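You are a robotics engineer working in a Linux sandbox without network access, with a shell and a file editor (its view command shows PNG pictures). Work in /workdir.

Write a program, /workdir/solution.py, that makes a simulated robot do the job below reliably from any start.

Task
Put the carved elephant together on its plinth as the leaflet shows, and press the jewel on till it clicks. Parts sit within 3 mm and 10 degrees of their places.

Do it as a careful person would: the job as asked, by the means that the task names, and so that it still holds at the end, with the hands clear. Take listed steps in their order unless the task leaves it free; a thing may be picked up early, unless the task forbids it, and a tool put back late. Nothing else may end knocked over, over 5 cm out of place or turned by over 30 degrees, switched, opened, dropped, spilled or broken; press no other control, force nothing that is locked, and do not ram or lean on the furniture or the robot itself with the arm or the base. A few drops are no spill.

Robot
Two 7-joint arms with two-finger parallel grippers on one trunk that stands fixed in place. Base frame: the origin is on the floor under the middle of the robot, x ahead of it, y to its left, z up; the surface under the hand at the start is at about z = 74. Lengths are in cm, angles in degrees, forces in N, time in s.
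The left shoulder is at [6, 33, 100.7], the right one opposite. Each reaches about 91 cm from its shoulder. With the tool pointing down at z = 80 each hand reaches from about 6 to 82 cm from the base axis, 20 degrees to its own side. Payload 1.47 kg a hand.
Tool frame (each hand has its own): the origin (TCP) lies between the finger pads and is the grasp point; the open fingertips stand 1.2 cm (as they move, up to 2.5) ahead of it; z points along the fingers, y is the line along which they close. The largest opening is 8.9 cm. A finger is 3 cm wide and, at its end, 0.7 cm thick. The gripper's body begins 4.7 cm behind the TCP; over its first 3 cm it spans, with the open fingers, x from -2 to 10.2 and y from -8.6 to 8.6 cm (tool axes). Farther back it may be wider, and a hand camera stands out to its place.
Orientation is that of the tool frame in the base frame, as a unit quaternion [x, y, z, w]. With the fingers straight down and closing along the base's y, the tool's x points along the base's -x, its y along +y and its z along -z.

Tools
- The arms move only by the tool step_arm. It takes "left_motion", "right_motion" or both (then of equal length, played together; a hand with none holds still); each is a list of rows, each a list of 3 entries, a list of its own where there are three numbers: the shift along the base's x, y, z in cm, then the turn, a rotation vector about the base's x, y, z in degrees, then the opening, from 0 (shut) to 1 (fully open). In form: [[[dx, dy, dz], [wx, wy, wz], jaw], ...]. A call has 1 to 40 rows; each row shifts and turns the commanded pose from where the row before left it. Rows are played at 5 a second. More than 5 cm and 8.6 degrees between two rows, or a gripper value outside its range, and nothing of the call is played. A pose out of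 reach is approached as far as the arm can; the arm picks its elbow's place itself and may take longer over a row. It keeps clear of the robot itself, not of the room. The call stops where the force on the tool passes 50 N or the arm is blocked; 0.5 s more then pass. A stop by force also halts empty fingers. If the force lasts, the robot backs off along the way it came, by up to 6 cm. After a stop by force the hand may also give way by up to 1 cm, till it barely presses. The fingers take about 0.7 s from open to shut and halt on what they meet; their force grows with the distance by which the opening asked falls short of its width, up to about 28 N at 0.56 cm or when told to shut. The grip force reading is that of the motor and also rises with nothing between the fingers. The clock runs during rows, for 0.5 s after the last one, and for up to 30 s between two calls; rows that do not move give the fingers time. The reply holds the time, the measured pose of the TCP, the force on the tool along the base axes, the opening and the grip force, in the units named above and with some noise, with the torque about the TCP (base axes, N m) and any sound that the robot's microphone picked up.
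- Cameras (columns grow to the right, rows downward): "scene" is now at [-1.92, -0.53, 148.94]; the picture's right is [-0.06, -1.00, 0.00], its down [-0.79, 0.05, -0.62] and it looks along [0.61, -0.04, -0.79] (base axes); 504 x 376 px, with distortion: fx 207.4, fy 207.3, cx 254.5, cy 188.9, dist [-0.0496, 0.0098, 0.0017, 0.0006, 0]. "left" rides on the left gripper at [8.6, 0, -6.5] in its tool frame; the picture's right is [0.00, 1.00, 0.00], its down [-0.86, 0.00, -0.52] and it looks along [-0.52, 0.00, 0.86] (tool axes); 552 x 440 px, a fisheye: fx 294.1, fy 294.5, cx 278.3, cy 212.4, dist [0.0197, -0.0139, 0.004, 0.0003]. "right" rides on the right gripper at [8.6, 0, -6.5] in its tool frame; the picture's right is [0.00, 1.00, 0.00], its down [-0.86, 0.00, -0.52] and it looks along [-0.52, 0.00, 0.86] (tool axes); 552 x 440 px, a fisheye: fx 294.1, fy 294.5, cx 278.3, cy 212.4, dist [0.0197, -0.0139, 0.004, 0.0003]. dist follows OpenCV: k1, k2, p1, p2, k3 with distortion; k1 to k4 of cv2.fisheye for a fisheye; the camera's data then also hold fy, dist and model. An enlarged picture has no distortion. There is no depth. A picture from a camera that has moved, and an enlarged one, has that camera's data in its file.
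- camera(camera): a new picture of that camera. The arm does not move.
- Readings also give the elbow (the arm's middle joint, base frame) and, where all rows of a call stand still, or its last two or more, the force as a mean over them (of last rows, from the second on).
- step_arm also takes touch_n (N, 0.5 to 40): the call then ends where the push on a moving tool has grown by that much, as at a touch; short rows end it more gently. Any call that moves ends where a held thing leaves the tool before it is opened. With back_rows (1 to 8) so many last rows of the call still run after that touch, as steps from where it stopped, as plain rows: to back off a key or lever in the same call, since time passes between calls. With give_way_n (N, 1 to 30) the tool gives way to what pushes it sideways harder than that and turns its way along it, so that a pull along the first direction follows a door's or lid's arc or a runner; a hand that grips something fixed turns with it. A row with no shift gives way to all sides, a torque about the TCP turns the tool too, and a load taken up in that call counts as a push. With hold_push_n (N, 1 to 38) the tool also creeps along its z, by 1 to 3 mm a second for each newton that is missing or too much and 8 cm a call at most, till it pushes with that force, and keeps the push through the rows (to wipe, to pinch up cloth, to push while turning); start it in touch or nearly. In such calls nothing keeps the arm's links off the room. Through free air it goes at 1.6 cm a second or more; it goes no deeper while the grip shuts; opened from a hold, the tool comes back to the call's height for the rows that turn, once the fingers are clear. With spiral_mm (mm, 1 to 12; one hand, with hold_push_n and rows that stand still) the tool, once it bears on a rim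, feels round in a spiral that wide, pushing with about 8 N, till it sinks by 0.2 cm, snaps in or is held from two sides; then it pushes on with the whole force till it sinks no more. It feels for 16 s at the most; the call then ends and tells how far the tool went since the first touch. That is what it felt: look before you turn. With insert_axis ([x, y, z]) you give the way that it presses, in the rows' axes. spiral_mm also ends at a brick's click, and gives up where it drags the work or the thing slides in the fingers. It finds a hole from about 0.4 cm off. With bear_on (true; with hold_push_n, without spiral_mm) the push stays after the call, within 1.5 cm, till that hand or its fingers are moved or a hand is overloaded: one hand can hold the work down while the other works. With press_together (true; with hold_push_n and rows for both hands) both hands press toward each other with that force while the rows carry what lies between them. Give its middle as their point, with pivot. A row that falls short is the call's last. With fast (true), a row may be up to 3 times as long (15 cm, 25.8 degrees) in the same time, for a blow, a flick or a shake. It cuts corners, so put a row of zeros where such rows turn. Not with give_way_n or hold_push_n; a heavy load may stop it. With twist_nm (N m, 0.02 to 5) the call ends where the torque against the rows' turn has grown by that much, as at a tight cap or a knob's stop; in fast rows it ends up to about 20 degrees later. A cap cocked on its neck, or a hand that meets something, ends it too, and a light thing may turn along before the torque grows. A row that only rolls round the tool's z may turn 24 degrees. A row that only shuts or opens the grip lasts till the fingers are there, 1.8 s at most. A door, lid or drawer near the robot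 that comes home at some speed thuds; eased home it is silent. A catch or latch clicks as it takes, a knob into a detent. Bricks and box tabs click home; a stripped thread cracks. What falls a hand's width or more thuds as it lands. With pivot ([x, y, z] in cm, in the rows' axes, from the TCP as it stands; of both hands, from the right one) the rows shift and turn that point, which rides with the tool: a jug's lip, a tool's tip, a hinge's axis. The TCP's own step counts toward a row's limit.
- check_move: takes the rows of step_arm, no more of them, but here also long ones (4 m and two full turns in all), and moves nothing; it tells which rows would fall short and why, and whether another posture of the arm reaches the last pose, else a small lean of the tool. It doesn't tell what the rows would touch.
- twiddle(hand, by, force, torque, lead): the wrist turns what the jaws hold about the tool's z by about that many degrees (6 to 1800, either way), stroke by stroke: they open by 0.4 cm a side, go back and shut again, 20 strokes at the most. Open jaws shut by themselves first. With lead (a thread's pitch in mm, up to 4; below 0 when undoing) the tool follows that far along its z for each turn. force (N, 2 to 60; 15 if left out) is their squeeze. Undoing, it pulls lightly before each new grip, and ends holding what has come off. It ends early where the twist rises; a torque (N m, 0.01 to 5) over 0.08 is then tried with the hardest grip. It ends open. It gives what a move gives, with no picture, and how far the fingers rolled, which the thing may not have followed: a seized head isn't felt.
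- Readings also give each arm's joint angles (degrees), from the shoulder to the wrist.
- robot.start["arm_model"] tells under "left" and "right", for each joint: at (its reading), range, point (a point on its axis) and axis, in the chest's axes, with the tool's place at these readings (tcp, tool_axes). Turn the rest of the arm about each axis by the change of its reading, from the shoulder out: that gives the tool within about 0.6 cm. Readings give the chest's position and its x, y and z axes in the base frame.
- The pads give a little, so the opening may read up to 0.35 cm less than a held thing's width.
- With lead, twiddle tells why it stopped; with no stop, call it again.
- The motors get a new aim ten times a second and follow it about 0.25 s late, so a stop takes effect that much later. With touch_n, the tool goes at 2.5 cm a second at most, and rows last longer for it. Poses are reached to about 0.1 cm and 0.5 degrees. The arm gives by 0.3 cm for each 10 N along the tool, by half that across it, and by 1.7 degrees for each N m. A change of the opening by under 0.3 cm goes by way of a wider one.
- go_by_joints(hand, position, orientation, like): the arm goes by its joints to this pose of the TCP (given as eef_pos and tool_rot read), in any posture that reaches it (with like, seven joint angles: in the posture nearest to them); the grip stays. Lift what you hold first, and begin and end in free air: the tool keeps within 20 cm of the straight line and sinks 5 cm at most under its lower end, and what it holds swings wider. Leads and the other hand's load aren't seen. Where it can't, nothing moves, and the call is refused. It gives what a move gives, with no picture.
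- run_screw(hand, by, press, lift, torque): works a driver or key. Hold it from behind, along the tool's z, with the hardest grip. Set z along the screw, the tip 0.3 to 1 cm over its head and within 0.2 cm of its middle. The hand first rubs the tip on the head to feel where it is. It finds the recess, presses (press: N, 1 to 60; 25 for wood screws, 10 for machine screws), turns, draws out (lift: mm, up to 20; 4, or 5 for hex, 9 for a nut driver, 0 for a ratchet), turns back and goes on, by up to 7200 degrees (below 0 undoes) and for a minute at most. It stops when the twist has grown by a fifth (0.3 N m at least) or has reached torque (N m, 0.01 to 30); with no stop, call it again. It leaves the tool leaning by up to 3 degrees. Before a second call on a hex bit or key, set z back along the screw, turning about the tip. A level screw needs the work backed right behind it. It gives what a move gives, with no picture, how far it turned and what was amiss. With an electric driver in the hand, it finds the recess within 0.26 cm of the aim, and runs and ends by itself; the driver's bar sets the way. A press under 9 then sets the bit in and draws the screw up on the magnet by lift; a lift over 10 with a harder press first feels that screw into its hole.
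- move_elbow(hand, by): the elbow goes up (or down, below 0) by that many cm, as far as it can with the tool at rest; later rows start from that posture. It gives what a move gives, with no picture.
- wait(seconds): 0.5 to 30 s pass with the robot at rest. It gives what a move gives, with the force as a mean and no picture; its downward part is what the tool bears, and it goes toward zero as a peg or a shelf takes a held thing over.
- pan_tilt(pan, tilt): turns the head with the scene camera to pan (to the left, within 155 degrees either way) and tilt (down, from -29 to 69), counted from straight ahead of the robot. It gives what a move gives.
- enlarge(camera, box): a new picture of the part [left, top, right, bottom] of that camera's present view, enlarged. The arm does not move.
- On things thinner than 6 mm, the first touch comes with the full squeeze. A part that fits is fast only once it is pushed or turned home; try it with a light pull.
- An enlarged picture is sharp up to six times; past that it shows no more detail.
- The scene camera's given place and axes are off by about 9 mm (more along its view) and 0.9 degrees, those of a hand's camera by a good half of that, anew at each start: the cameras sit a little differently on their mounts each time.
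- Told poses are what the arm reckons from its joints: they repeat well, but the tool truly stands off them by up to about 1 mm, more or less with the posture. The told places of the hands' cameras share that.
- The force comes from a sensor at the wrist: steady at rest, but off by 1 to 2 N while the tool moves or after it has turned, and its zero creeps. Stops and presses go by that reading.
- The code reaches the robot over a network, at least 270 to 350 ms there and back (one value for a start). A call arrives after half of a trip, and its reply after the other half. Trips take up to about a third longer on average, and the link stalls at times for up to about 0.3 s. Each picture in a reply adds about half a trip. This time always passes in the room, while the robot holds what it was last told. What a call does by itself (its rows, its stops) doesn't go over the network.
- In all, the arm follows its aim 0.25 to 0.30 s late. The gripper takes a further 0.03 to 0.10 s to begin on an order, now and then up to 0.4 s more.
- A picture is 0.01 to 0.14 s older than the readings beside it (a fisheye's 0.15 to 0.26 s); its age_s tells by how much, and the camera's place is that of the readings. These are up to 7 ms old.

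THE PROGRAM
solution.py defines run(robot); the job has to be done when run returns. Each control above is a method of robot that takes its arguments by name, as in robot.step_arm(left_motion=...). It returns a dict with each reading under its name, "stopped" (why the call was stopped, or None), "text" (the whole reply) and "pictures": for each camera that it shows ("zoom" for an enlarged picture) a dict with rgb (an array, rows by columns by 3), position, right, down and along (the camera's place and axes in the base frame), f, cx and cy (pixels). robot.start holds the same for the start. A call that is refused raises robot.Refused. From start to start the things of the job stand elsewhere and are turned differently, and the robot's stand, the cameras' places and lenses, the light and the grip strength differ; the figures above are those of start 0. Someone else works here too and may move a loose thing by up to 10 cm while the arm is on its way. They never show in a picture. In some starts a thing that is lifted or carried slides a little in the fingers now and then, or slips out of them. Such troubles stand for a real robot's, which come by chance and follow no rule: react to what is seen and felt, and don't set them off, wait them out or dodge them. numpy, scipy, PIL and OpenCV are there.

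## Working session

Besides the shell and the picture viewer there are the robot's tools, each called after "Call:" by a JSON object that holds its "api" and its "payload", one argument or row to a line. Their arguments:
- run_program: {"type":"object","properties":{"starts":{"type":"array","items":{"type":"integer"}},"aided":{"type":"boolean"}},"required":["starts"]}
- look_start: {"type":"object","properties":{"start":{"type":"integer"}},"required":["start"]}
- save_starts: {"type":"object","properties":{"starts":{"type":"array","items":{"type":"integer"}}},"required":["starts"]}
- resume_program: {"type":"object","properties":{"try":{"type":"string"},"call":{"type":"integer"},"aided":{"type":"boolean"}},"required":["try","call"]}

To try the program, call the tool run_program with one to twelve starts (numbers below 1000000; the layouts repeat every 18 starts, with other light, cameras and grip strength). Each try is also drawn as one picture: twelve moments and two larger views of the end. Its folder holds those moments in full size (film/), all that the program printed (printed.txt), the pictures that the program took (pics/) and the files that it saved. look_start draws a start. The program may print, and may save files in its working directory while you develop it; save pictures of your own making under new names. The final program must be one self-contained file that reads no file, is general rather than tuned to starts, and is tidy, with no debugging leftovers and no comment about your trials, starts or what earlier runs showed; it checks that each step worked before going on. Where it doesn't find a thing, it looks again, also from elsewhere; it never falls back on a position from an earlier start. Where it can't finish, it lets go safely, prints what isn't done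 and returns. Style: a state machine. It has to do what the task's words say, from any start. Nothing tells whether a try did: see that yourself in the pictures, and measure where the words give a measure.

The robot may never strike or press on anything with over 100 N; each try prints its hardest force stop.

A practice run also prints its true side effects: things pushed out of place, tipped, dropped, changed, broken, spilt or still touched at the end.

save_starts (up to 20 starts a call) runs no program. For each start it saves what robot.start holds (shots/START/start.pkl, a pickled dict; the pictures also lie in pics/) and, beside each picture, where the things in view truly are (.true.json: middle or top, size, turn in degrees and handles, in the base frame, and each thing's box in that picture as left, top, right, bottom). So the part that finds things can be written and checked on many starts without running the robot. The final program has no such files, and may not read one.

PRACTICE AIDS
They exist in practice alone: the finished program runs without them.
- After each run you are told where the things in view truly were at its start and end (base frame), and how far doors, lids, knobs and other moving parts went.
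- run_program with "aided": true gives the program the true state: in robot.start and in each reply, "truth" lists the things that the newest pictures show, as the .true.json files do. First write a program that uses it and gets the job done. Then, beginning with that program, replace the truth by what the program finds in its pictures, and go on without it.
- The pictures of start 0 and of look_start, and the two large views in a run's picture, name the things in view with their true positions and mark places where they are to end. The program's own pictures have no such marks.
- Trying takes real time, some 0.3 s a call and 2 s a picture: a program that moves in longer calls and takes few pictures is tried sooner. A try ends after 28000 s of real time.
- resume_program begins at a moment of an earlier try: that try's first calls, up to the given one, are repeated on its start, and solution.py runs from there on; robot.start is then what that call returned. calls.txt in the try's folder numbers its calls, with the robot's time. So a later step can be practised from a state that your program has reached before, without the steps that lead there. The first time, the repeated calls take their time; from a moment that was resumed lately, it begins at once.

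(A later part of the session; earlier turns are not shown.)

```bash
cd /workdir && cat src/80_job.py
```

```text
# ----------------------------------------------------------- state machine

class State(Enum):
    SURVEY = auto()       # find the table and what is on it
    CALIBRATE = auto()    # find how the cameras sit
    CHOOSE = auto()       # take up the leaflet's next step, or first clear away a part that it would hem in
    LOCATE = auto()       # look closely at the part
    PLAN = auto()         # choose hand and grasp
    APPROACH = auto()     # hover over the part and see that it is still there
    PICK = auto()
    ROUTE = auto()        # see how the part is held and whether that will do for its seat
    HAND_OVER = auto()
    SET_DOWN = auto()     # lay the part where it can be gripped better
    CARRY = auto()
    ALIGN = auto()
    INSERT = auto()
    PRESS = auto()        # the jewel, till it clicks
    VERIFY = auto()       # see that the part is home before letting go
    RELEASE = auto()
    INSPECT = auto()      # see that parts have stayed in their seats
    MEND = auto()         # take hold again of a part that has not
    SEEK = auto()         # look over the table for whatever has moved or is missing
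    RECOVER = auto()
    GIVE_UP = auto()
    DONE = auto()


@dataclass(eq=False)
class Step:
    """One seat on the elephant, and the part that is in it."""
    name: str
    kind: Kind
    carrier: "Step"
    local: np.ndarray
    part: Thing = None
    stance: Stance = None
    checked: bool = True
    setbacks: int = 0

    @property
    def seat(self):
        return (self.carrier.part.pose if self.carrier.part else self.carrier.seat) @ self.local

    @property
    def outlet(self):
        return self.seat[:3, 2] * (self.kind.depth + 0.9)

    def nearest_seat(self, part):
        """The seat, turned as the part's symmetry allows to be most like the part's pose."""
        local = inverse(self.seat) @ part.pose
        yaw = heading(swing(local[:3, 2], Z) @ local)
        return self.seat @ turn(Z, yaw if self.kind.period == ROUND else self.kind.period * round(yaw / self.kind.period))

    def slack(self, looseness):
        play = looseness * np.array([0.03, 0.03, 0.03, 0.7, 0.7, 0.01 if self.kind.period == ROUND else 1.2])
        return Slack(self.part, play, inverse(self.carrier.part.pose) @ self.nearest_seat(self.part))

    def error(self, part):
        """How far a part is beside its seat, above it, and turned from it."""
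        six = twist(inverse(self.nearest_seat(part)) @ part.pose)
        return length(six[:2]), six[2], length(six[3:])


def leaflet_steps(plinth, shoulder):
    """The steps in the leaflet's order; the legs farthest from a shoulder go in first."""
    mirror = np.diag([1, -1, 1, 1])
    base = Step("plinth", PLINTH, None, np.eye(4), plinth)
    holes = sorted(LEG_HOLES, key=lambda hole: -length(apply(plinth.pose, hole) - shoulder))
    legs = [Step(f"leg {k + 1}", LEG, base, shift(*hole + PLINTH_TOP * Z)) for k, hole in enumerate(holes)]
    body = Step("body", BODY, base, shift(0, 0, PLINTH_TOP + LEG_TOP))
    saddle = Step("saddle", SADDLE, body, shift(0, 0, BACK_TOP))
    head = Step("head", HEAD, body, shift(*NECK))
    cup = Step("cup", CUP, body, shift(0, 0, BACK_TOP + SADDLE_TOP))
    return [base, *legs, body, saddle, head,
            Step("left tusk", TUSK, head, TUSK_SOCKET),
            Step("right tusk", TUSK, head, mirror @ TUSK_SOCKET @ mirror),
            Step("left ear", EAR, head, shift(*EAR_SLOT)),
            Step("right ear", EAR, head, mirror @ shift(*EAR_SLOT) @ mirror @ turn(Z, 180)),
            Step("tail", TAIL, body, shift(*RUMP)),
            cup, Step("jewel", JEWEL, cup, shift(0, 0, CUP_TOP))]


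SLIDES = sorted(grid((0, -1, 1), [0], (0, 1, -1), [0], range(-60, 61, 20), [0]), key=lambda six: length(six / (1, 1, 1, 1, 20, 1)))


def held_slack(part, looseness):
    """A held part can slide and swivel between the pads."""
    deviations = looseness * np.array([0.3, 0.1, 0.3, 2.5, 6, 2.5])
    return Slack(part, deviations, frame=inverse(part.local) @ shift(0, 0, 1.5))


def has_slid(part, grasp):
    """Whether a part is held otherwise than was planned."""
    slide = twist(part.local @ grasp)
    return length(slide[:3]) > 0.5 or length(slide[3:]) > 8


class Job:
    PATIENCE = 12

    def __init__(self, robot):
        self.rig = Rig(robot)
        self.world, self.eyes = self.rig.world, Eyes(self.rig)
        self.steps, self.step = [], Step("survey", TABLE, None, np.eye(4))
        self.part = self.hand = self.study = self.stance = self.grasp = self.meeting = None
        self.exits, self.stances, self.troubles, self.accessible = [], {}, Counter(), set()
        self.state = State.SURVEY

    def run(self):
        while self.state is not State.DONE:
            try:
                self.state = getattr(self, self.state.name.lower())()
            except Setback as setback:
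                print(f"{self.step.name}: {setback}")
                self.step.setbacks += 1
                self.troubles[self.part] += 1
                self.state = State.RECOVER if self.step.setbacks < self.PATIENCE else State.GIVE_UP

    # What the states share.

    def built(self):
        return [step.part for step in self.steps if step.part]

    def waiting(self):
        return [step for step in self.steps if not step.part]

    def loose(self, kind):
        """The parts of a kind that lie about, in the order in which they are tried."""
        return sorted((thing for thing in self.world.of(kind) if thing not in self.built()),
                      key=lambda thing: (self.troubles[thing], thing is not self.part, thing.centre[0]))

    def wanted(self):
        """The kind of part that is needed next, if none is at hand."""
        return next((step.kind for step in self.waiting()[:1] if not self.loose(step.kind)), None)

    def is_due(self):
        return self.step is self.waiting()[0]

    def world_at(self, step):
        """The world with the elephant built up to a step."""
        earlier = itertools.takewhile(lambda other: other is not step, self.steps)
        coming = [Thing(other.kind, other.seat) for other in earlier if not other.part]
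        return replace(self.world, things=self.world.things + coming)

    def effort(self, world, part, pose):
        """The cost of the easiest way to pick a part up."""
        return min(least_cost(taking_stances(world, hand, part, pose)) for hand in self.rig.hands)

    def hemmed_in(self):
        """The steps and their parts that will be much harder to get at when they are due than they are now."""
        for step in self.waiting():
            for part in self.loose(step.kind):
                if part not in self.accessible and self.troubles[part] < 3:
                    near = length(part.centre - self.steps[0].part.centre) < 24
                    effort = self.effort(self.world_at(step), part, part.pose) if near else 0
                    if effort < 5:
                        self.accessible.add(part)
                    elif effort > self.effort(self.world, part, part.pose) + 2:
                        yield step, part

    def free_hands(self):
        return [hand for hand in self.rig.hands if not hand.load]

    def doubt_the_work(self):
        for step in self.steps[1:]:
            step.checked = not step.part

    def built_slacks(self):
        """The plinth may have been nudged, and every joint has a little play."""
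        return [resting_slack(self.steps[0].part, 0.4, 3)] + [step.slack(1) for step in self.steps[1:] if step.part]

    def study_load(self, looseness):
        part = self.part
        return Study(self.eyes, part, [held_slack(part, looseness)], part.centre, part.shape.radius + 2)

    def study_seat(self, radius, helper=None):
        """Sees how the part in the fingers stands to its seat.  It takes a helper's view to tell a slide."""
        part, carrier = self.part, self.step.carrier.part
        point = (self.step.seat[:3, 3] + part.centre) / 2
        study = Study(self.eyes, part, [held_slack(part, 1 if helper else 0.15)] + self.built_slacks(), point,
                      radius + 0.5 * part.shape.radius, carrier)
        study.pursue(self.cameras(), helper, 0.05, 0.1 * radius + 0.2)
        if helper:
            study.cast_about(SLIDES)
        if study.refutes(carrier):
            self.doubt_the_work()
            raise Setback(f"the {carrier.kind.name} is not where it was")
        if study.refutes(part) and (helper or study.support(part)[0] < 0.3):
            raise Setback("the part is not clearly seen in the fingers")

    def withdraw(self):
        while self.exits:
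            hand, pose = self.exits[-1]
            if not hand.other.load:
                self.rig.park(hand.other)
            self.exits.pop()
            self.rig.glide(hand, pose, first=0.2)

    def cameras(self):
        return [self.eyes.head] + [hand.camera for hand in self.rig.hands]

    def seat_stances(self, hand, grasps):
        step = self.step
        return Stances(self.world_at(step), hand, self.part, grasps, step.seat @ step.kind.spins, step.outlet)

    def leaves(self, hand):
        if hand not in self.stances:
            self.stances[hand] = self.seat_stances(hand, grasps_of(self.part.kind))
        return self.stances[hand]

    def hands_by_nearness(self, point):
        return sorted(self.rig.hands, key=lambda hand: (bool(hand.load), length(hand.arm.shoulder - point)))

    def hover(self, hand, pose, posture):
        postures, change = hand.arm.follow(pose[None], posture)
        if np.isinf(change[0]):
            raise Setback("the place is out of reach")
        self.rig.park(hand.other)
        self.rig.travel(hand, postures[0])

    def reach_in(self, hand, goal):
        """Takes the open fingers round the part, feeling for anything in their way."""
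        if length(apply(inverse(goal), hand.tool.pose[:3, 3]) + Stances.BACK_OFF * Z) > 1.5:
            raise Setback("the part is not where it was")
        self.exits = [(hand, hand.tool.pose)]
        self.rig.sweep(hand, goal @ shift(0, 0, -4.5))
        if self.rig.glide(hand, goal, last=0.08, touch_n=3.5)["stopped"]:
            if length(hand.tool.pose[:3, 3] - goal[:3, 3]) > 0.4:
                raise Setback("the fingers met something on their way to the part")
            self.rig.glide(hand, hand.tool.pose @ shift(0, 0, -0.05))

    def leave(self, hand):
        """Opens the fingers and draws them back."""
        away = hand.tool.pose @ shift(0, 0, -Stances.BACK_OFF)
        self.exits = [(hand, away)]
        self.rig.let_go(hand)
        self.rig.sweep(hand, away, first=0.3)
        self.exits = []

    def lay(self, stance, rest):
        """Lowers the load till it touches the table, and leaves it there."""
        hand, above = stance.hand, shifted(stance.tool, (2 + Stances.LIFT) * Z)
        self.hover(hand, above, stance.posture)
        self.exits = [(hand, above)]
        self.rig.glide(hand, shifted(stance.tool, -0.4 * Z), last=0.05, touch_n=3)
        self.rig.glide(hand, shifted(hand.tool.pose, 0.1 * Z))
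        hand.unload().put(rest, self.world.table)
        self.leave(hand)

    def in_line(self, offset):
        """The tool's pose that holds the part in line with its seat, at an offset."""
        return shifted(self.step.nearest_seat(self.part), offset) @ inverse(self.part.local)

    # The states.

    def survey(self):
        for hand in self.rig.hands:
            self.rig.follow(hand, [REST_POSTURE])
        views = self.eyes.find_table(pan=(-5, -12, 2)[self.step.setbacks % 3])
        self.eyes.take_stock(views, thorough=False)
        if self.eyes.missing():
            self.eyes.take_stock(views, thorough=True)
        if not self.world.of(PLINTH):
            raise Setback("the plinth is not in sight")
        return State.CALIBRATE

    def calibrate(self):
        self.eyes.calibrate()
        plinth = self.world.of(PLINTH)[0]
        if plinth.pose[:2, 0] @ plinth.centre[:2] > 0:  # facing the robot, the elephant has its tusks within reach
            plinth.local = plinth.local @ turn(Z, 180)
        self.steps = leaflet_steps(plinth, self.rig.hands[0].arm.shoulder)
        return State.CHOOSE

    def choose(self):
        if not self.waiting():
            print("The elephant is together and the jewel has clicked.")
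            return State.DONE
        if self.hand and self.hand.load:
            return State.ROUTE
        self.step, self.stances = self.waiting()[0], {}
        if self.wanted():
            raise Setback("the part is not in sight")
        self.part = self.loose(self.step.kind)[0]
        if self.step.kind is not LEG:
            self.step, self.part = next(self.hemmed_in(), (self.step, self.part))
        return State.LOCATE

    def locate(self):
        part = self.part
        slacks = [resting_slack(thing) for thing in (part, part.parent) if thing is not self.world.table]
        self.study = Study(self.eyes, part, slacks, part.centre, part.shape.radius + 2)
        self.study.pursue(self.cameras(), self.hands_by_nearness(part.centre)[0], 0.16, 0.8)
        self.eyes.reconsider(self.study)
        if self.study.support(part)[0] < 0.5:
            part.put(part.pose)
            raise Setback("the part is not where it was")
        part.put(shifted(part.pose, max(self.world.table.pose[2, 3] - part.bottom, 0) * Z), part.parent)
        return State.PLAN

    def plan(self):
        hands = self.hands_by_nearness(self.part.centre)
        takes = {hand: taking_stances(self.world, hand, self.part, self.part.pose) for hand in hands}
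        plans = []
        for hand in hands:
            if self.is_due() and all(cost > 4.5 for cost, _ in plans):
                plans += direct_plans(takes[hand], self.leaves(hand))
        if all(cost > 7 for cost, _ in plans):
            for hand in hands:
                givings = assortment(takes[hand], 12)
                plans += [(take.cost + 20, take) for take in givings]
                if givings and self.part.kind.passable and self.is_due():
                    pair = handover_pair(self.part.kind, givings, assortment(self.leaves(hand.other), 30))
                    plans += [(pair[0] + 1, pair[1])] if pair else []
        if not plans:
            raise Setback("neither hand can get at the part")
        self.stance = min(plans, key=by_score)[1]
        self.hand, self.grasp = self.stance.hand, inverse(self.part.pose) @ self.stance.tool
        return State.APPROACH

    def approach(self):
        hand, part, study = self.hand, self.part, self.study
        self.rig.set_fingers(hand, self.stance.opening)
        self.hover(hand, self.stance.tool @ shift(0, 0, -Stances.BACK_OFF), self.stance.posture)
        earlier = len(study.views)
        for camera in (hand.camera, self.eyes.head):
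            if len(study.views) == earlier:
                study.look(camera)
        study.fit(0.5)
        score, share = support(study.views[earlier:], part, self.world.scene())
        if share > 0 and score < 0.45:
            part.put(part.pose)
            raise Setback("the part is not where it was")
        return State.PICK

    def pick(self):
        hand, part, goal = self.hand, self.part, self.part.pose @ self.grasp
        if part.centre[2] < self.world.table.pose[2, 3] + 0.8 or part.kind.grips[self.stance.grip].ticklish > 1:
            sinkings = np.arange(0, 0.41, 0.05)  # round a thin part the fingers go as far down as they can
            lower = carried(np.array([shifted(goal, -down * Z) for down in sinkings]), gripper_balls([hand.opening]))
            gaps = self.world.clearance(lower, [part])
            goal = shifted(goal, -sinkings[gaps > min(gaps[0], 0) - 0.1].max() * Z)
        self.reach_in(hand, goal)
        self.rig.seize(hand, part, self.stance.width)
        above = shifted(hand.tool.pose, (2 + Stances.LIFT) * Z)
        self.exits = [(hand, above)]
        self.rig.sweep(hand, above, first=0.2)
        self.exits = []
        return State.ROUTE

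    def route(self):
        hand, part = self.hand, self.part
        glance = self.study_load(0.15).pursue([hand.camera, self.eyes.head], None, 0, 0.3)
        if glance.support(part)[0] < 0.65 or self.step.setbacks > 1:
            self.study_load(1).pursue(self.cameras(), hand.other, 0.09, 0.7).cast_about(SLIDES)
        if not self.is_due():
            return State.SET_DOWN
        table = self.seat_stances(hand, present_grasp(hand))
        hand.tries += 1
        if len(cheapest([table])) and table.stance(0).cost < 19 - 3 * hand.tries:
            self.stance = table.stance(0)
            return State.CARRY
        held = Stance(hand, part.pose, inverse(part.local), hand.width, hand.posture)
        pair = part.kind.passable and handover_pair(part.kind, [held], assortment(self.leaves(hand.other), 30))
        if not pair or pair[0] > 9 + 2 * self.step.setbacks or hand.tries > 3:
            return State.SET_DOWN
        self.grasp, self.stance = pair[2:]
        self.meeting = meeting(self.world, hand, self.grasp)
        return State.HAND_OVER if self.meeting else State.SET_DOWN

    def hand_over(self):
        giver, taker, part = self.hand, self.hand.other, self.part
        self.rig.park(taker)
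        self.rig.set_fingers(taker, self.stance.opening)
        for hand, posture in zip((giver, taker), self.meeting):
            self.rig.travel(hand, posture)
        planned = part.local
        study = self.study_load(1).pursue(self.cameras(), None, 0, 0.6)
        if study.refutes(part) or has_slid(part, inverse(planned)):
            raise Setback("the part has shifted in the fingers")
        self.reach_in(taker, part.pose @ self.grasp)
        self.rig.seize(taker, part, self.stance.width)
        self.hand, giver.load = taker, None
        self.leave(giver)
        return State.ROUTE

    def set_down(self):
        options, world = [], self.world_at(self.step)
        fitter = min(self.hands_by_nearness(self.part.centre), key=lambda hand: least_cost(self.leaves(hand)))
        side = 0.15 * self.hand.arm.shoulder[1] + 0.25 * fitter.arm.shoulder[1]
        for stance, rest in itertools.islice(resting_stances(world, self.hand, side), 24):
            costs = [cost for hand in self.rig.hands
                     for cost, _ in direct_plans(taking_stances(world, hand, self.part, rest), self.leaves(hand))]
            if self.part.kind.passable:
                costs.append(self.effort(world, self.part, rest) + 6)
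            options.append((stance.cost + min(costs + [30]), stance, rest))
            if min(options, key=by_score)[0] < 7 + 0.5 * len(options):
                break
        choice = min(options, key=by_score)[1:] if options else next(leaning_stances(world, self.hand, side), None)
        if not choice:
            raise Setback("there is no place to set the part down")
        self.lay(*choice)
        self.step.setbacks += 1
        return State.CHOOSE if self.step.setbacks < self.PATIENCE else State.GIVE_UP

    def carry(self):
        hand, step = self.hand, self.step
        self.hover(hand, shifted(self.stance.tool, step.outlet + Stances.LIFT * Z), self.stance.posture)
        self.study_seat(6)
        if has_slid(self.part, self.stance.grasp):
            raise Setback("the part has shifted in the fingers")
        self.exits = [(hand, hand.tool.pose)]
        goal = self.in_line(step.outlet)
        self.rig.sweep(hand, goal, last=0.3, touch_n=4)
        self.exits.append((hand, goal))
        return State.ALIGN

    def align(self):
        hand, step = self.hand, self.step
        for _ in range(4):
            self.study_seat(3, hand.other)
            if has_slid(self.part, self.stance.grasp):
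                raise Setback("the part has shifted in the fingers")
            aside, _, turned = step.error(self.part)
            if aside < 0.2 and turned < 2.5:
                return State.INSERT
            self.rig.sweep(hand, self.in_line(step.outlet), last=0.3)
        raise Setback("the part does not come into line with its seat")

    def insert(self):
        hand, step = self.hand, self.step
        axis = step.seat[:3, 2]
        self.rig.clicked = False
        self.rig.glide(hand, self.in_line((step.kind.depth + 0.25) * axis), 0.2, 0.2)
        self.rig.glide(hand, self.in_line(-0.08 * axis), 0.08, 0.08, touch_n=4)
        proud = step.error(self.part)[1]
        if step.kind is JEWEL and proud < 0.6:
            return State.PRESS
        if proud < 0.25:
            return State.VERIFY
        if step.kind is CUP:
            self.part.local = self.part.local @ turn(Z, PETAL)
            raise Setback("its square hole is not in line with the peg; turning it on by a petal")
        raise Setback(f"the part stopped {proud:.1f} cm short of its seat")

    def press(self):
        for force in (8, 15, 22, 30):
            if not self.rig.clicked:
                self.rig.glide(self.hand, shifted(self.hand.tool.pose, -0.04 * force * Z), 0.04, 0.04, touch_n=force)
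                self.rig.glide(self.hand, self.in_line(0.03 * Z), 0.1, 0.1)
        if not self.rig.clicked:
            raise Setback("the jewel did not click")
        return State.RELEASE

    def verify(self):
        self.study_seat(3)
        aside, proud, turned = self.step.error(self.part)
        if aside > 0.25 or proud > 0.25 or turned > 7:
            raise Setback("the part is not seen in its seat")
        return State.RELEASE

    def release(self):
        hand, step = self.hand, self.step
        self.rig.park(hand.other)
        step.stance = replace(self.stance, grasp=inverse(self.part.local))
        step.part, step.checked = hand.unload(step.carrier.part), False
        self.leave(hand)
        if not self.waiting():
            self.doubt_the_work()
        return State.INSPECT

    def inspect(self):
        step = next((step for step in reversed(self.steps) if not step.checked), None)
        if step is None:
            return State.SEEK
        part, step.checked = step.part, True
        slacks = [step.slack(6)] + [slack for slack in self.built_slacks() if slack.thing is not part]
        study = Study(self.eyes, part, slacks, part.centre, part.shape.radius + 2.5, step.carrier.part)
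        helper = self.hand.other if self.hand.load else self.hand
        for tolerance in (0.12, 0):
            study.pursue([helper.camera, self.eyes.head] if tolerance else [], helper, tolerance, 0.6)
            aside, proud, turned = step.error(part)
            if not study.refutes(part) and np.hypot(aside, proud) < 0.25 and turned < 8.5:
                return State.INSPECT
        print(f"{step.name}: it is not in its seat")
        step.setbacks += 1
        if study.refutes(part):
            for other in self.steps[::-1]:
                if other.part and other.part.rides_on(part):
                    other.part.put(other.part.pose)
                    other.part, other.checked = None, True
        elif not self.hand.load:
            self.step, self.part, self.stances = step, part, {}
            return State.MEND
        return State.INSPECT

    def mend(self):
        step = self.step
        self.hand, self.stance, step.checked = step.stance.hand, step.stance, False
        tool = self.part.pose @ self.stance.grasp
        gripper = carried(tool, gripper_balls([self.stance.opening]))
        if step.setbacks >= self.PATIENCE or self.world.clearance(gripper, [self.part])[0] < 0:
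            return State.GIVE_UP
        self.rig.set_fingers(self.hand, self.stance.opening)
        self.hover(self.hand, tool @ shift(0, 0, -Stances.BACK_OFF), self.stance.posture)
        self.reach_in(self.hand, tool)
        self.rig.seize(self.hand, self.part, self.stance.width)
        step.part = None
        self.exits = [(self.hand, shifted(tool, step.outlet + up * Z)) for up in (Stances.LIFT, 0)]
        self.rig.glide(self.hand, self.in_line(-0.15 * step.seat[:3, 2]), 0.08, 0.08, touch_n=6)
        return State.PRESS if step.kind is JEWEL else State.VERIFY

    def seek(self):
        self.rig.park(*self.free_hands())
        if not all(step.checked for step in self.steps):
            self.rig.park(self.hand)
        views = self.eyes.tiles(self.world.table)
        changed = self.eyes.review(views)
        if changed or self.wanted():
            self.eyes.take_stock(views, thorough=True)
        if self.wanted():
            self.eyes.scout(self.free_hands(), self.wanted(), (self.part or self.steps[0].part).centre)
        return State.CHOOSE if all(step.checked for step in self.steps) else State.INSPECT

    def recover(self):
        self.withdraw()
        return State.SEEK if self.steps else State.SURVEY

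    def give_up(self):
        with suppress(Setback):
            self.withdraw()
        with suppress(Setback, StopIteration):
            if self.hand and self.hand.load:
                ways = (stances(self.world, self.hand, 0) for stances in (resting_stances, leaning_stances))
                self.lay(*next(itertools.chain(*ways)))
        with suppress(Setback):
            if self.world.table:
                self.rig.park(*self.free_hands())
        undone = [step.name for step in self.steps if not (step.part and step.checked)]
        print("Not done:", ", ".join(undone) if self.steps else "everything")
        return State.DONE


def run(robot):
    Job(robot).run()
```

```bash
cd /workdir && cat src/50_world.py
```

```text
# ---------------------------------------------------------------- planning

WALL_GAP = 2.0
TRUNK_RADIUS = 19.0
LEAFLET_ROOM = Shape(("paper", np.vstack([box((-1.0, 18), (-22, 22), [0]), box((12.5, 15), (-22, 22), [28])])))
NARROW, FAR = 0.8, 3.0


class Setback(Exception):
    """A step did not work."""


@dataclass
class World:
    """What is known of the table, the things on it and the robot.  Walls stand behind it and to its right."""
    hands: list
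    table: Thing
    things: list

    @property
    def front(self):
        return self.table.pose[0, 3] - TABLE_HALF[0]

    def known(self, *without):
        return [self.table] + [thing for thing in self.things if thing not in without]

    def scene(self):
        return self.known() + [finger for hand in self.hands for finger in hand.fingers]

    def of(self, kind):
        return [thing for thing in self.things if thing.kind is kind]

    def clearance(self, moving, without=(), reach=FAR, feeling=False):
        """The least gap between each set of balls and the room; beyond the reach it is not worked out.

        Fingertips that feel their way may touch the table.
        """
        flat = moving.reshape(-1, 4)
        points, radii = flat[:, :3], flat[:, 3]
        x, y, z = apply(inverse(self.table.pose), points).T
        above = np.where(feeling & (radii < 0.4), 0.35 + 4 * (z - radii), z - radii)
        gaps = np.minimum(above, np.minimum(TABLE_HALF[0] - x, TABLE_HALF[1] + y) + WALL_GAP - radii)
        low, high = points.min(0, initial=np.inf), points.max(0, initial=-np.inf)
        for thing in self.known(*without)[1:]:
            shape, pose = LEAFLET_ROOM if thing.kind is LEAFLET else thing.shape, thing.pose
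            centre = apply(pose, shape.centre)
            if box_distance(centre, low, high) < shape.radius + reach + 6:
                near = np.flatnonzero(length(points - centre) - radii < shape.radius + reach)
                distance = shape.distance(apply(inverse(pose), points[near]), radii[near] + reach)
                gaps[near] = np.minimum(gaps[near], distance - radii[near])
        return np.minimum(gaps.reshape(moving.shape[:-1]).min(-1), reach)

    def arm_clearance(self, hand, postures, others, links_only=False):
        """The least gap, in each posture, between an arm with its load and itself, the room or the other balls."""
        tips, palm, links = np.split(hand.balls(postures), [-hand.bulk, -len(hand.arm.links)], axis=1)
        gripper = palm if links_only else np.concatenate([tips[:, ::6], palm], 1)
        outer = np.concatenate([gripper, links[:, hand.arm.links >= 5]], 1)
        exposed = [links[:, hand.arm.links > 2]] + ([] if links_only else [tips, palm])
        return np.minimum.reduce([self.clearance(np.concatenate(exposed, 1), [hand.load, hand.other.load]),
                                  (length(outer[..., :2]) - outer[..., 3]).min(1) - TRUNK_RADIUS,
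                                  ball_gaps(gripper, links[:, hand.arm.links < 5]),
                                  ball_gaps(np.concatenate([gripper, links], 1), others) - 1.5])

    def postures(self, hand, tools, others, haste=0.0):
        """For each tool pose the best posture in which the links are clear, and its cost."""
        options, costs = hand.arm.solve(tools)
        costs = costs + haste * np.abs(options - hand.posture).max(-1)
        postures, result = np.zeros((len(tools), 7)), np.full(len(tools), np.inf)
        order = np.argsort(costs, 1)
        for rank in (0, 1, 2, 3, 4, 6, 8, 11, 15):
            rows = np.flatnonzero(np.isinf(result) & np.isfinite(costs[np.arange(len(tools)), order[:, rank]]))
            tried = postures[rows] = options[rows, order[rows, rank]]
            gaps = self.arm_clearance(hand, tried, others, links_only=True)
            result[rows] = np.where(gaps > 1.2, costs[rows, order[rows, rank]] + 0.3 * (FAR - gaps), np.inf)
        return postures, result

    def way(self, hand, goal, margin=2.5):
        """Postures that lead to the goal through free air, or None.  Near its ends the margin may be less.

        A hand that is at work is given more room, so that the way back stays open when it has moved a little.
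        Unless the way has to be narrow, a load is kept well inside the table's edge.
        """
        ends = np.array([hand.posture, goal])
        others = hand.other.balls() + (0, 0, 0, margin - NARROW if hand.other.load else 0)
        end_tools, end_gaps = hand.arm.forward(ends)[0], self.arm_clearance(hand, ends, others)
        brink = min(self.front + 14, end_tools[:, 0, 3].min() - 3) if hand.load and margin > NARROW else -np.inf

        def roomy(postures):
            places = hand.arm.forward(postures)[0][:, :3, 3]
            needed = np.minimum(end_gaps, 1.5) - 0.2 + 0.06 * margin * length(places[:, None] - end_tools[:, :3, 3])
            clear = self.arm_clearance(hand, postures, others) >= np.minimum(needed.min(1), margin)
            return clear & (places[:, 0] > brink)

        def passable(first, last):
            if any(length(refused - [first, last]).max() < 10 for refused in hand.arm.refused):
                return False
            postures = np.linspace(first, last, 3 + int(length((last - first) * hand.arm.LEVERS) / 1.5))
            places = hand.arm.forward(postures)[0][:, :3, 3]
            straight = np.linspace(places[0], places[-1], len(places))
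            return (length(places - straight).max() < 17 and places[:, 2].min() > straight[:, 2].min() - 3
                    and roomy(postures[2::5]).all() and roomy(postures[1:-1]).all())

        if end_gaps[1] < 0.2:
            return None
        if passable(*ends):
            return [goal]
        inward = unit((hand.arm.shoulder * (1, 0.5, 1) - end_tools[:, :3, 3]) * (1, 1, 0))
        raised = [hand.arm.follow(shifted(end_tools, up * Z + back * inward), ends)[0]
                  for up, back in ((6, 0), (10, 4), (18, 10))]
        random = np.random.default_rng(len(hand.arm.refused))
        blends = random.dirichlet((0.5, 0.5, 0.5), 100) @ np.vstack([ends, REST_POSTURE])
        blends += random.normal(0, 14, blends.shape)
        stops = np.clip(np.vstack([*raised, *hand.trail[-8:], blends]), *(hand.arm.limits + [[8], [-8]]))
        stops = np.vstack([ends, stops[roomy(stops) & (stops[:, 3] > 35)]])
        weights = length((stops[:, None] - stops) * hand.arm.LEVERS) + 15
        checked = set()
        while len(checked) < 150:
            distances, previous = dijkstra(weights, indices=0, return_predecessors=True)
            if np.isinf(distances[1]):
                break
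            route = [1]
            while route[0]:
                route.insert(0, previous[route[0]])
            for a, b in set(zip(route, route[1:])) - checked:
                checked.add((a, b))
                weights[a, b] = 0.7 * weights[a, b] if passable(stops[a], stops[b]) else np.inf
            if np.isfinite(weights[route[:-1], route[1:]]).all():
                return list(stops[route[1:]])
        return None


@dataclass
class Grasps:
    """Ways to hold a part: the tool's pose in the part's frame, the width, a cost and the number of the grip."""
    tools: np.ndarray
    widths: np.ndarray
    costs: np.ndarray
    grips: np.ndarray


def opening_for(width):
    return np.minimum(width + 0.9, FULL_OPENING)


@cache
def grasps_of(kind):
    rows = []
    for number, (middle, closing, width, cost, ticklish) in enumerate(kind.grips):
        base = shift(*middle) @ swing(Y, closing)
        turned = np.concatenate([base @ turns(Y, np.arange(0, 360, 15)) @ turn(Z, flip) for flip in (0, 180)])
        for deep, aside in itertools.product((0.27, 0.41, 0.6, 0.9, 1.5, 2.4), (0, -0.6, 0.6, -1.03, 1.03)):
            unsafe = ticklish * (0.6 / pad_margin(deep, aside) - 0.4) + 0.3 * abs(aside)
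            rows += [(tool, width, cost + unsafe, number) for tool in turned @ shift(aside, 0, deep - fingertip(width))]
    tools, widths, costs, grips = map(np.array, zip(*rows))
    fingers = carried(tools, gripper_balls(opening_for(widths))).reshape(-1, 4)
    gaps = (kind.shape.distance(fingers[:, :3], fingers[:, 3] + 0.6) - fingers[:, 3]).reshape(len(tools), -1).min(1)
    costs = costs + 10 * np.maximum(0, 0.4 - gaps)
    return Grasps(*(values[gaps > 0.3] for values in (tools, widths, costs, grips)))


def present_grasp(hand):
    return Grasps(inverse(hand.load.local)[None], np.array([hand.width]), np.zeros(1), np.zeros(1, int))


@dataclass
class Stance:
    """How a hand holds a part where it is taken or left."""
    hand: Hand
    part_pose: np.ndarray
    grasp: np.ndarray
    width: float
    posture: np.ndarray
    cost: float = 0.0
    grip: int = 0

    @property
    def opening(self):
        return opening_for(self.width)

    @property
    def tool(self):
        return self.part_pose @ self.grasp


class Stances:
    """The stances of one hand for each grasp and each of some poses of a part, examined only when needed.

    The empty hand comes and goes along its fingers.  The part comes and goes along its outlet, and upward beyond.
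    """
    BACK_OFF, LIFT, GRAZE = 7.0, 5.0, -0.05

    def __init__(self, world, hand, part, grasps, poses, outlet):
        self.world, self.hand, self.part, self.grasps, self.poses, self.outlet = world, hand, part, grasps, poses, outlet
        self.costs = np.array([self.estimate(pose @ grasps.tools) for pose in poses]).T
        self.examined = np.isinf(self.costs)
        self.postures = {}

    def estimate(self, tools):
        rise = tools[:, 2, :3]
        bottom = (tools[:, 2, 3] + rise[:, 2] * fingertip(self.grasps.widths) - 1.05 * np.abs(rise[:, 0])
                  - (opening_for(self.grasps.widths) / 2 + 0.6) * np.abs(rise[:, 1]))
        stretch = self.hand.arm.stretch(tools)
        possible = (rise[:, 2] < 0.1) & (bottom > self.world.table.pose[2, 3] - 0.05) & (stretch < Arm.LONGEST)
        across = np.maximum(0, -10 - tools[:, 1, 3] * np.sign(self.hand.arm.shoulder[1]))
        return np.where(possible, 0.8 * (1 + rise[:, 2]) + 0.2 * (1 - rise[:, 0]) + 0.15 * across, np.inf)

    def examine(self, rows):
        """Works out the true cost of the most promising stance for each of the grasps."""
        columns = self.costs[rows].argmin(1)
        fresh = ~self.examined[rows, columns]
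        rows, columns = rows[fresh], columns[fresh]
        self.examined[rows, columns] = True
        tools = self.poses[columns] @ self.grasps.tools[rows]
        widths = self.grasps.widths[rows]
        shut, opened = (carried(tools, gripper_balls(opening)) for opening in (widths, opening_for(widths)))
        moves = [(opened, 0.12, -back * tools[:, :3, 2]) for back in (0, 1.5, 3.5, self.BACK_OFF)]
        moves += [(shut, 0.06, np.tile(out * self.outlet + up * self.LIFT * Z, (len(rows), 1)))
                  for out, up in ((0, 0), (1, 0), (1, 0.5), (1, 1))]
        gaps = np.ones(len(rows))
        for grippers, flare, move in moves:
            live = np.flatnonzero(gaps >= self.GRAZE)
            moved = grippers[live] + np.insert(move[live], 3, 0, axis=1)[:, None]
            spare = self.world.clearance(moved, [self.part], 1.4, feeling=True) - flare * length(move[live])
            gaps[live] = np.minimum(gaps[live], spare)
        self.costs[rows, columns] += np.interp(gaps, (self.GRAZE, 0.15, 0.5), (10, 1.8, 0), left=np.inf)

        rows, columns, tools = (values[gaps >= self.GRAZE] for values in (rows, columns, tools))
        parked = self.hand.other.balls(REST_POSTURE[None])[0]
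        postures, costs = self.world.postures(self.hand, tools, parked)
        for end in (tools @ shift(0, 0, -self.BACK_OFF), shifted(tools, self.outlet + self.LIFT * Z)):
            live = np.flatnonzero(np.isfinite(costs))
            ends, changes = self.hand.arm.follow(end[live], postures[live])
            free = self.world.arm_clearance(self.hand, ends, parked, links_only=True) > 1
            costs[live] += np.where(free & (changes < 50), 0, np.inf)
        self.costs[rows, columns] += costs
        self.postures.update(zip(zip(rows, columns), postures))

    def proven(self, rows):
        return np.where(self.examined[rows], self.costs[rows], np.inf)

    def stance(self, row):
        column, grasps = self.proven(row).argmin(), self.grasps
        return Stance(self.hand, self.poses[column], grasps.tools[row], grasps.widths[row],
                      self.postures[row, column], self.costs[row, column] + grasps.costs[row], grasps.grips[row])


def taking_stances(world, hand, part, pose):
    return Stances(world, hand, part, grasps_of(part.kind), pose @ part.kind.spins, 2 * Z)


def cheapest(tables, grip=None, count=1):
    """The numbers of so many grasps, of one grip or of any, that do about best in all the tables of stances."""
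    rows = np.flatnonzero((tables[0].grasps.grips == grip) | (grip is None))
    own = tables[0].grasps.costs[rows]
    for patience in itertools.count(0.0, 0.15):
        hoped = own + sum(table.costs[rows].min(1) for table in tables)
        proven = own + sum(table.proven(rows).min(1) for table in tables)
        best = np.argsort(proven)[:count]
        pending = np.flatnonzero((hoped < proven) & (hoped < proven[best[-1]] - patience))
        if not len(pending):
            return rows[best[np.isfinite(proven[best])]]
        batch = rows[pending[np.argsort(hoped[pending])[:200]]]
        for table in tables:
            table.examine(batch)
            batch = batch[np.isfinite(table.costs[batch].min(1))]


def least_cost(table):
    return min([table.stance(row).cost for row in cheapest([table])], default=np.inf)


def assortment(table, count):
    """The best few stances for each grip."""
    return [table.stance(row) for grip in np.unique(table.grasps.grips) for row in cheapest([table], grip, count)]


def direct_plans(takes, leaves):
    """The cost and the first stance of the best way, if any, to take and leave a part with one grasp."""
    return [(takes.stance(row).cost + leaves.stance(row).cost, takes.stance(row)) for row in cheapest([leaves, takes])]


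def handover_pair(kind, givings, takings):
    """The best (cost, giver's stance, taker's grasp, taker's stance) that leave each other room, or None."""
    best = None
    spins = kind.spins[::max(1, len(kind.spins) // 8)]
    takings = [(stance, spin @ stance.grasp) for stance in takings for spin in spins]
    if not givings or not takings:
        return None
    tools = np.array([grasp for _, grasp in takings])
    opened = gripper_balls([stance.opening for stance, _ in takings])
    opened[:, -len(PALM_BALLS):, 3] += 0.7
    costs = np.array([stance.cost for stance, _ in takings])
    for giving in sorted(givings, key=lambda stance: stance.cost):
        totals = giving.cost + costs + 0.5 * (1 + tools[:, :3, 2] @ giving.grasp[:3, 2])
        rows = np.flatnonzero((tools[:, :3, 2] @ giving.grasp[:3, 2] < 0.3) & (totals < (best[0] if best else np.inf)))
        gaps = np.ones(len(rows))
        for giver_back, taker_back in ((0, 0), (0, 2), (2, 0), (0, 5), (5, 0)):
            giver = carried(giving.grasp, gripper_balls([giving.opening])[0] - (0, 0, giver_back, 0))
            gaps = np.minimum(gaps, ball_gaps(carried(tools[rows], opened[rows] - (0, 0, taker_back, 0)), giver))
            rows, gaps = rows[gaps > 0.4], gaps[gaps > 0.4]
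        for row, total in zip(rows, totals[rows] + 2 * (1 - gaps)):
            if best is None or total < best[0]:
                best = total, giving, tools[row], takings[row][0]
    return best


def meeting(world, giver, grasp):
    """The posture in which a hand should offer its load, and the one in which the other should wait; or None."""
    taker = giver.other
    poses = np.tile(np.eye(4), (1500, 1, 1))
    poses[:, :3, :3] = Rotation.random(len(poses), random_state=0).as_matrix()
    poses[:, :3, 3] = world.front * X + np.random.default_rng(0).uniform((12, -25, 86), (28, 25, 104), (len(poses), 3))
    offers, takes = poses @ inverse(giver.load.local), poses @ grasp
    natural = sum((tools[:, :3, 2] * unit(poses[:, :3, 3] - hand.arm.shoulder - 25 * Z)).sum(1)
                  for hand, tools in ((giver, offers), (taker, takes)))
    rows = np.argsort(-natural)[:200]
    offers, takes = offers[rows], takes[rows]
    giving, giver_costs = world.postures(giver, offers, NO_BALLS)
    taking, taker_costs = world.postures(taker, takes, NO_BALLS)
    waiting, change = taker.arm.follow(takes @ shift(0, 0, -Stances.BACK_OFF), taking)
    change += giver.arm.follow(offers @ shift(0, 0, -Stances.BACK_OFF), giving)[1]
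    costs = giver_costs + taker_costs + change / 50 + 0.06 * (poses[rows, 2, 3] - poses[rows, 0, 3])
    for row in np.argsort(costs)[:np.isfinite(costs).sum()]:
        stands = ((giver, giving[row, None]), (taker, np.array([taking[row], waiting[row]])))
        bulks = [hand.balls(postures)[0, -hand.bulk:] for hand, postures in stands]
        if ball_gaps(*bulks) > 1 and all(world.arm_clearance(*stand, NO_BALLS).min() > 2.5 for stand in stands):
            return giving[row], waiting[row]
    return None


def open_spots(world, hand, side):
    """Places on the table with room for a hand's load, first the handy ones near some y."""
    part, table = hand.load, world.table.pose
    spots = apply(table, grid(np.arange(-24, 5, 2), np.arange(-30, 31, 2), [0]))
    skins = np.vstack([apply(thing.pose, thing.shape.skin) for thing in world.known(part)[1:]])
    room = (cdist(spots[:, :2], skins[:, :2]) - 0.3 * (skins[:, 2] - table[2, 3])).min(1)
    merits = (np.minimum(room, 7) - 0.12 * length((spots - (52, side, 0))[:, :2])
              - 0.3 * np.maximum(0, world.front + 16 - spots[:, 0]))
    merits[room < 0.7 * part.shape.radius] = -np.inf
    while np.isfinite(merits).any():
        spot = spots[merits.argmax()]
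        merits[length(spots - spot) < 7] = -np.inf
        yield spot


def resting_stances(world, hand, side):
    """Stances for laying a hand's load on open table, each with the pose it will rest in."""
    part = hand.load
    gripper = carried(inverse(part.local), np.vstack(gripper_balls([hand.width, opening_for(hand.width)])))
    for spot, quarter in itertools.product(open_spots(world, hand, side), (0, 180, 90, 270)):
        rests = np.array([shift(*spot) @ part.kind.resting(down, quarter + yaw) @ spin for down in part.kind.rests
                          for yaw in (0, -30, 30) for spin in part.kind.spins])
        drops = np.maximum(0, spot[2] + 0.15 - lowest(carried(rests, gripper)))
        rests, drops = (values[drops <= min(drops.min() + 0.05, 0.8)] for values in (rests, drops))
        if len(rests):
            options = Stances(world, hand, part, present_grasp(hand), shifted(rests, np.outer(drops, Z)), 2 * Z)
            if len(cheapest([options])):
                yield options.stance(0), rests[options.proven(0).argmin()]


def leaning_stances(world, hand, side):
    """The same for a load that cannot be laid flat as it is held: it is brought as low as may be, to settle by itself."""
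    part = hand.load
    tools = np.array([turn(Z, yaw) @ turn(Y, 180 + pitch) @ turn(X, roll) for yaw, pitch, roll in
                      grid(range(0, 360, 45), range(-60, 61, 20), range(-40, 41, 20))])
    tools = shifted(tools, np.outer(0.1 - lowest(carried(tools, hand.tool_balls())), Z))
    heights = (tools @ part.local @ np.append(part.shape.centre, 1))[:, 2]
    for spot in open_spots(world, hand, side):
        poses = shifted(tools[heights <= np.quantile(heights, 0.25)], spot) @ part.local
        options = Stances(world, hand, part, present_grasp(hand), shifted(poses, 0.3 * Z), 2 * Z)
        if len(cheapest([options])):
            yield options.stance(0), poses[options.proven(0).argmin()]
```

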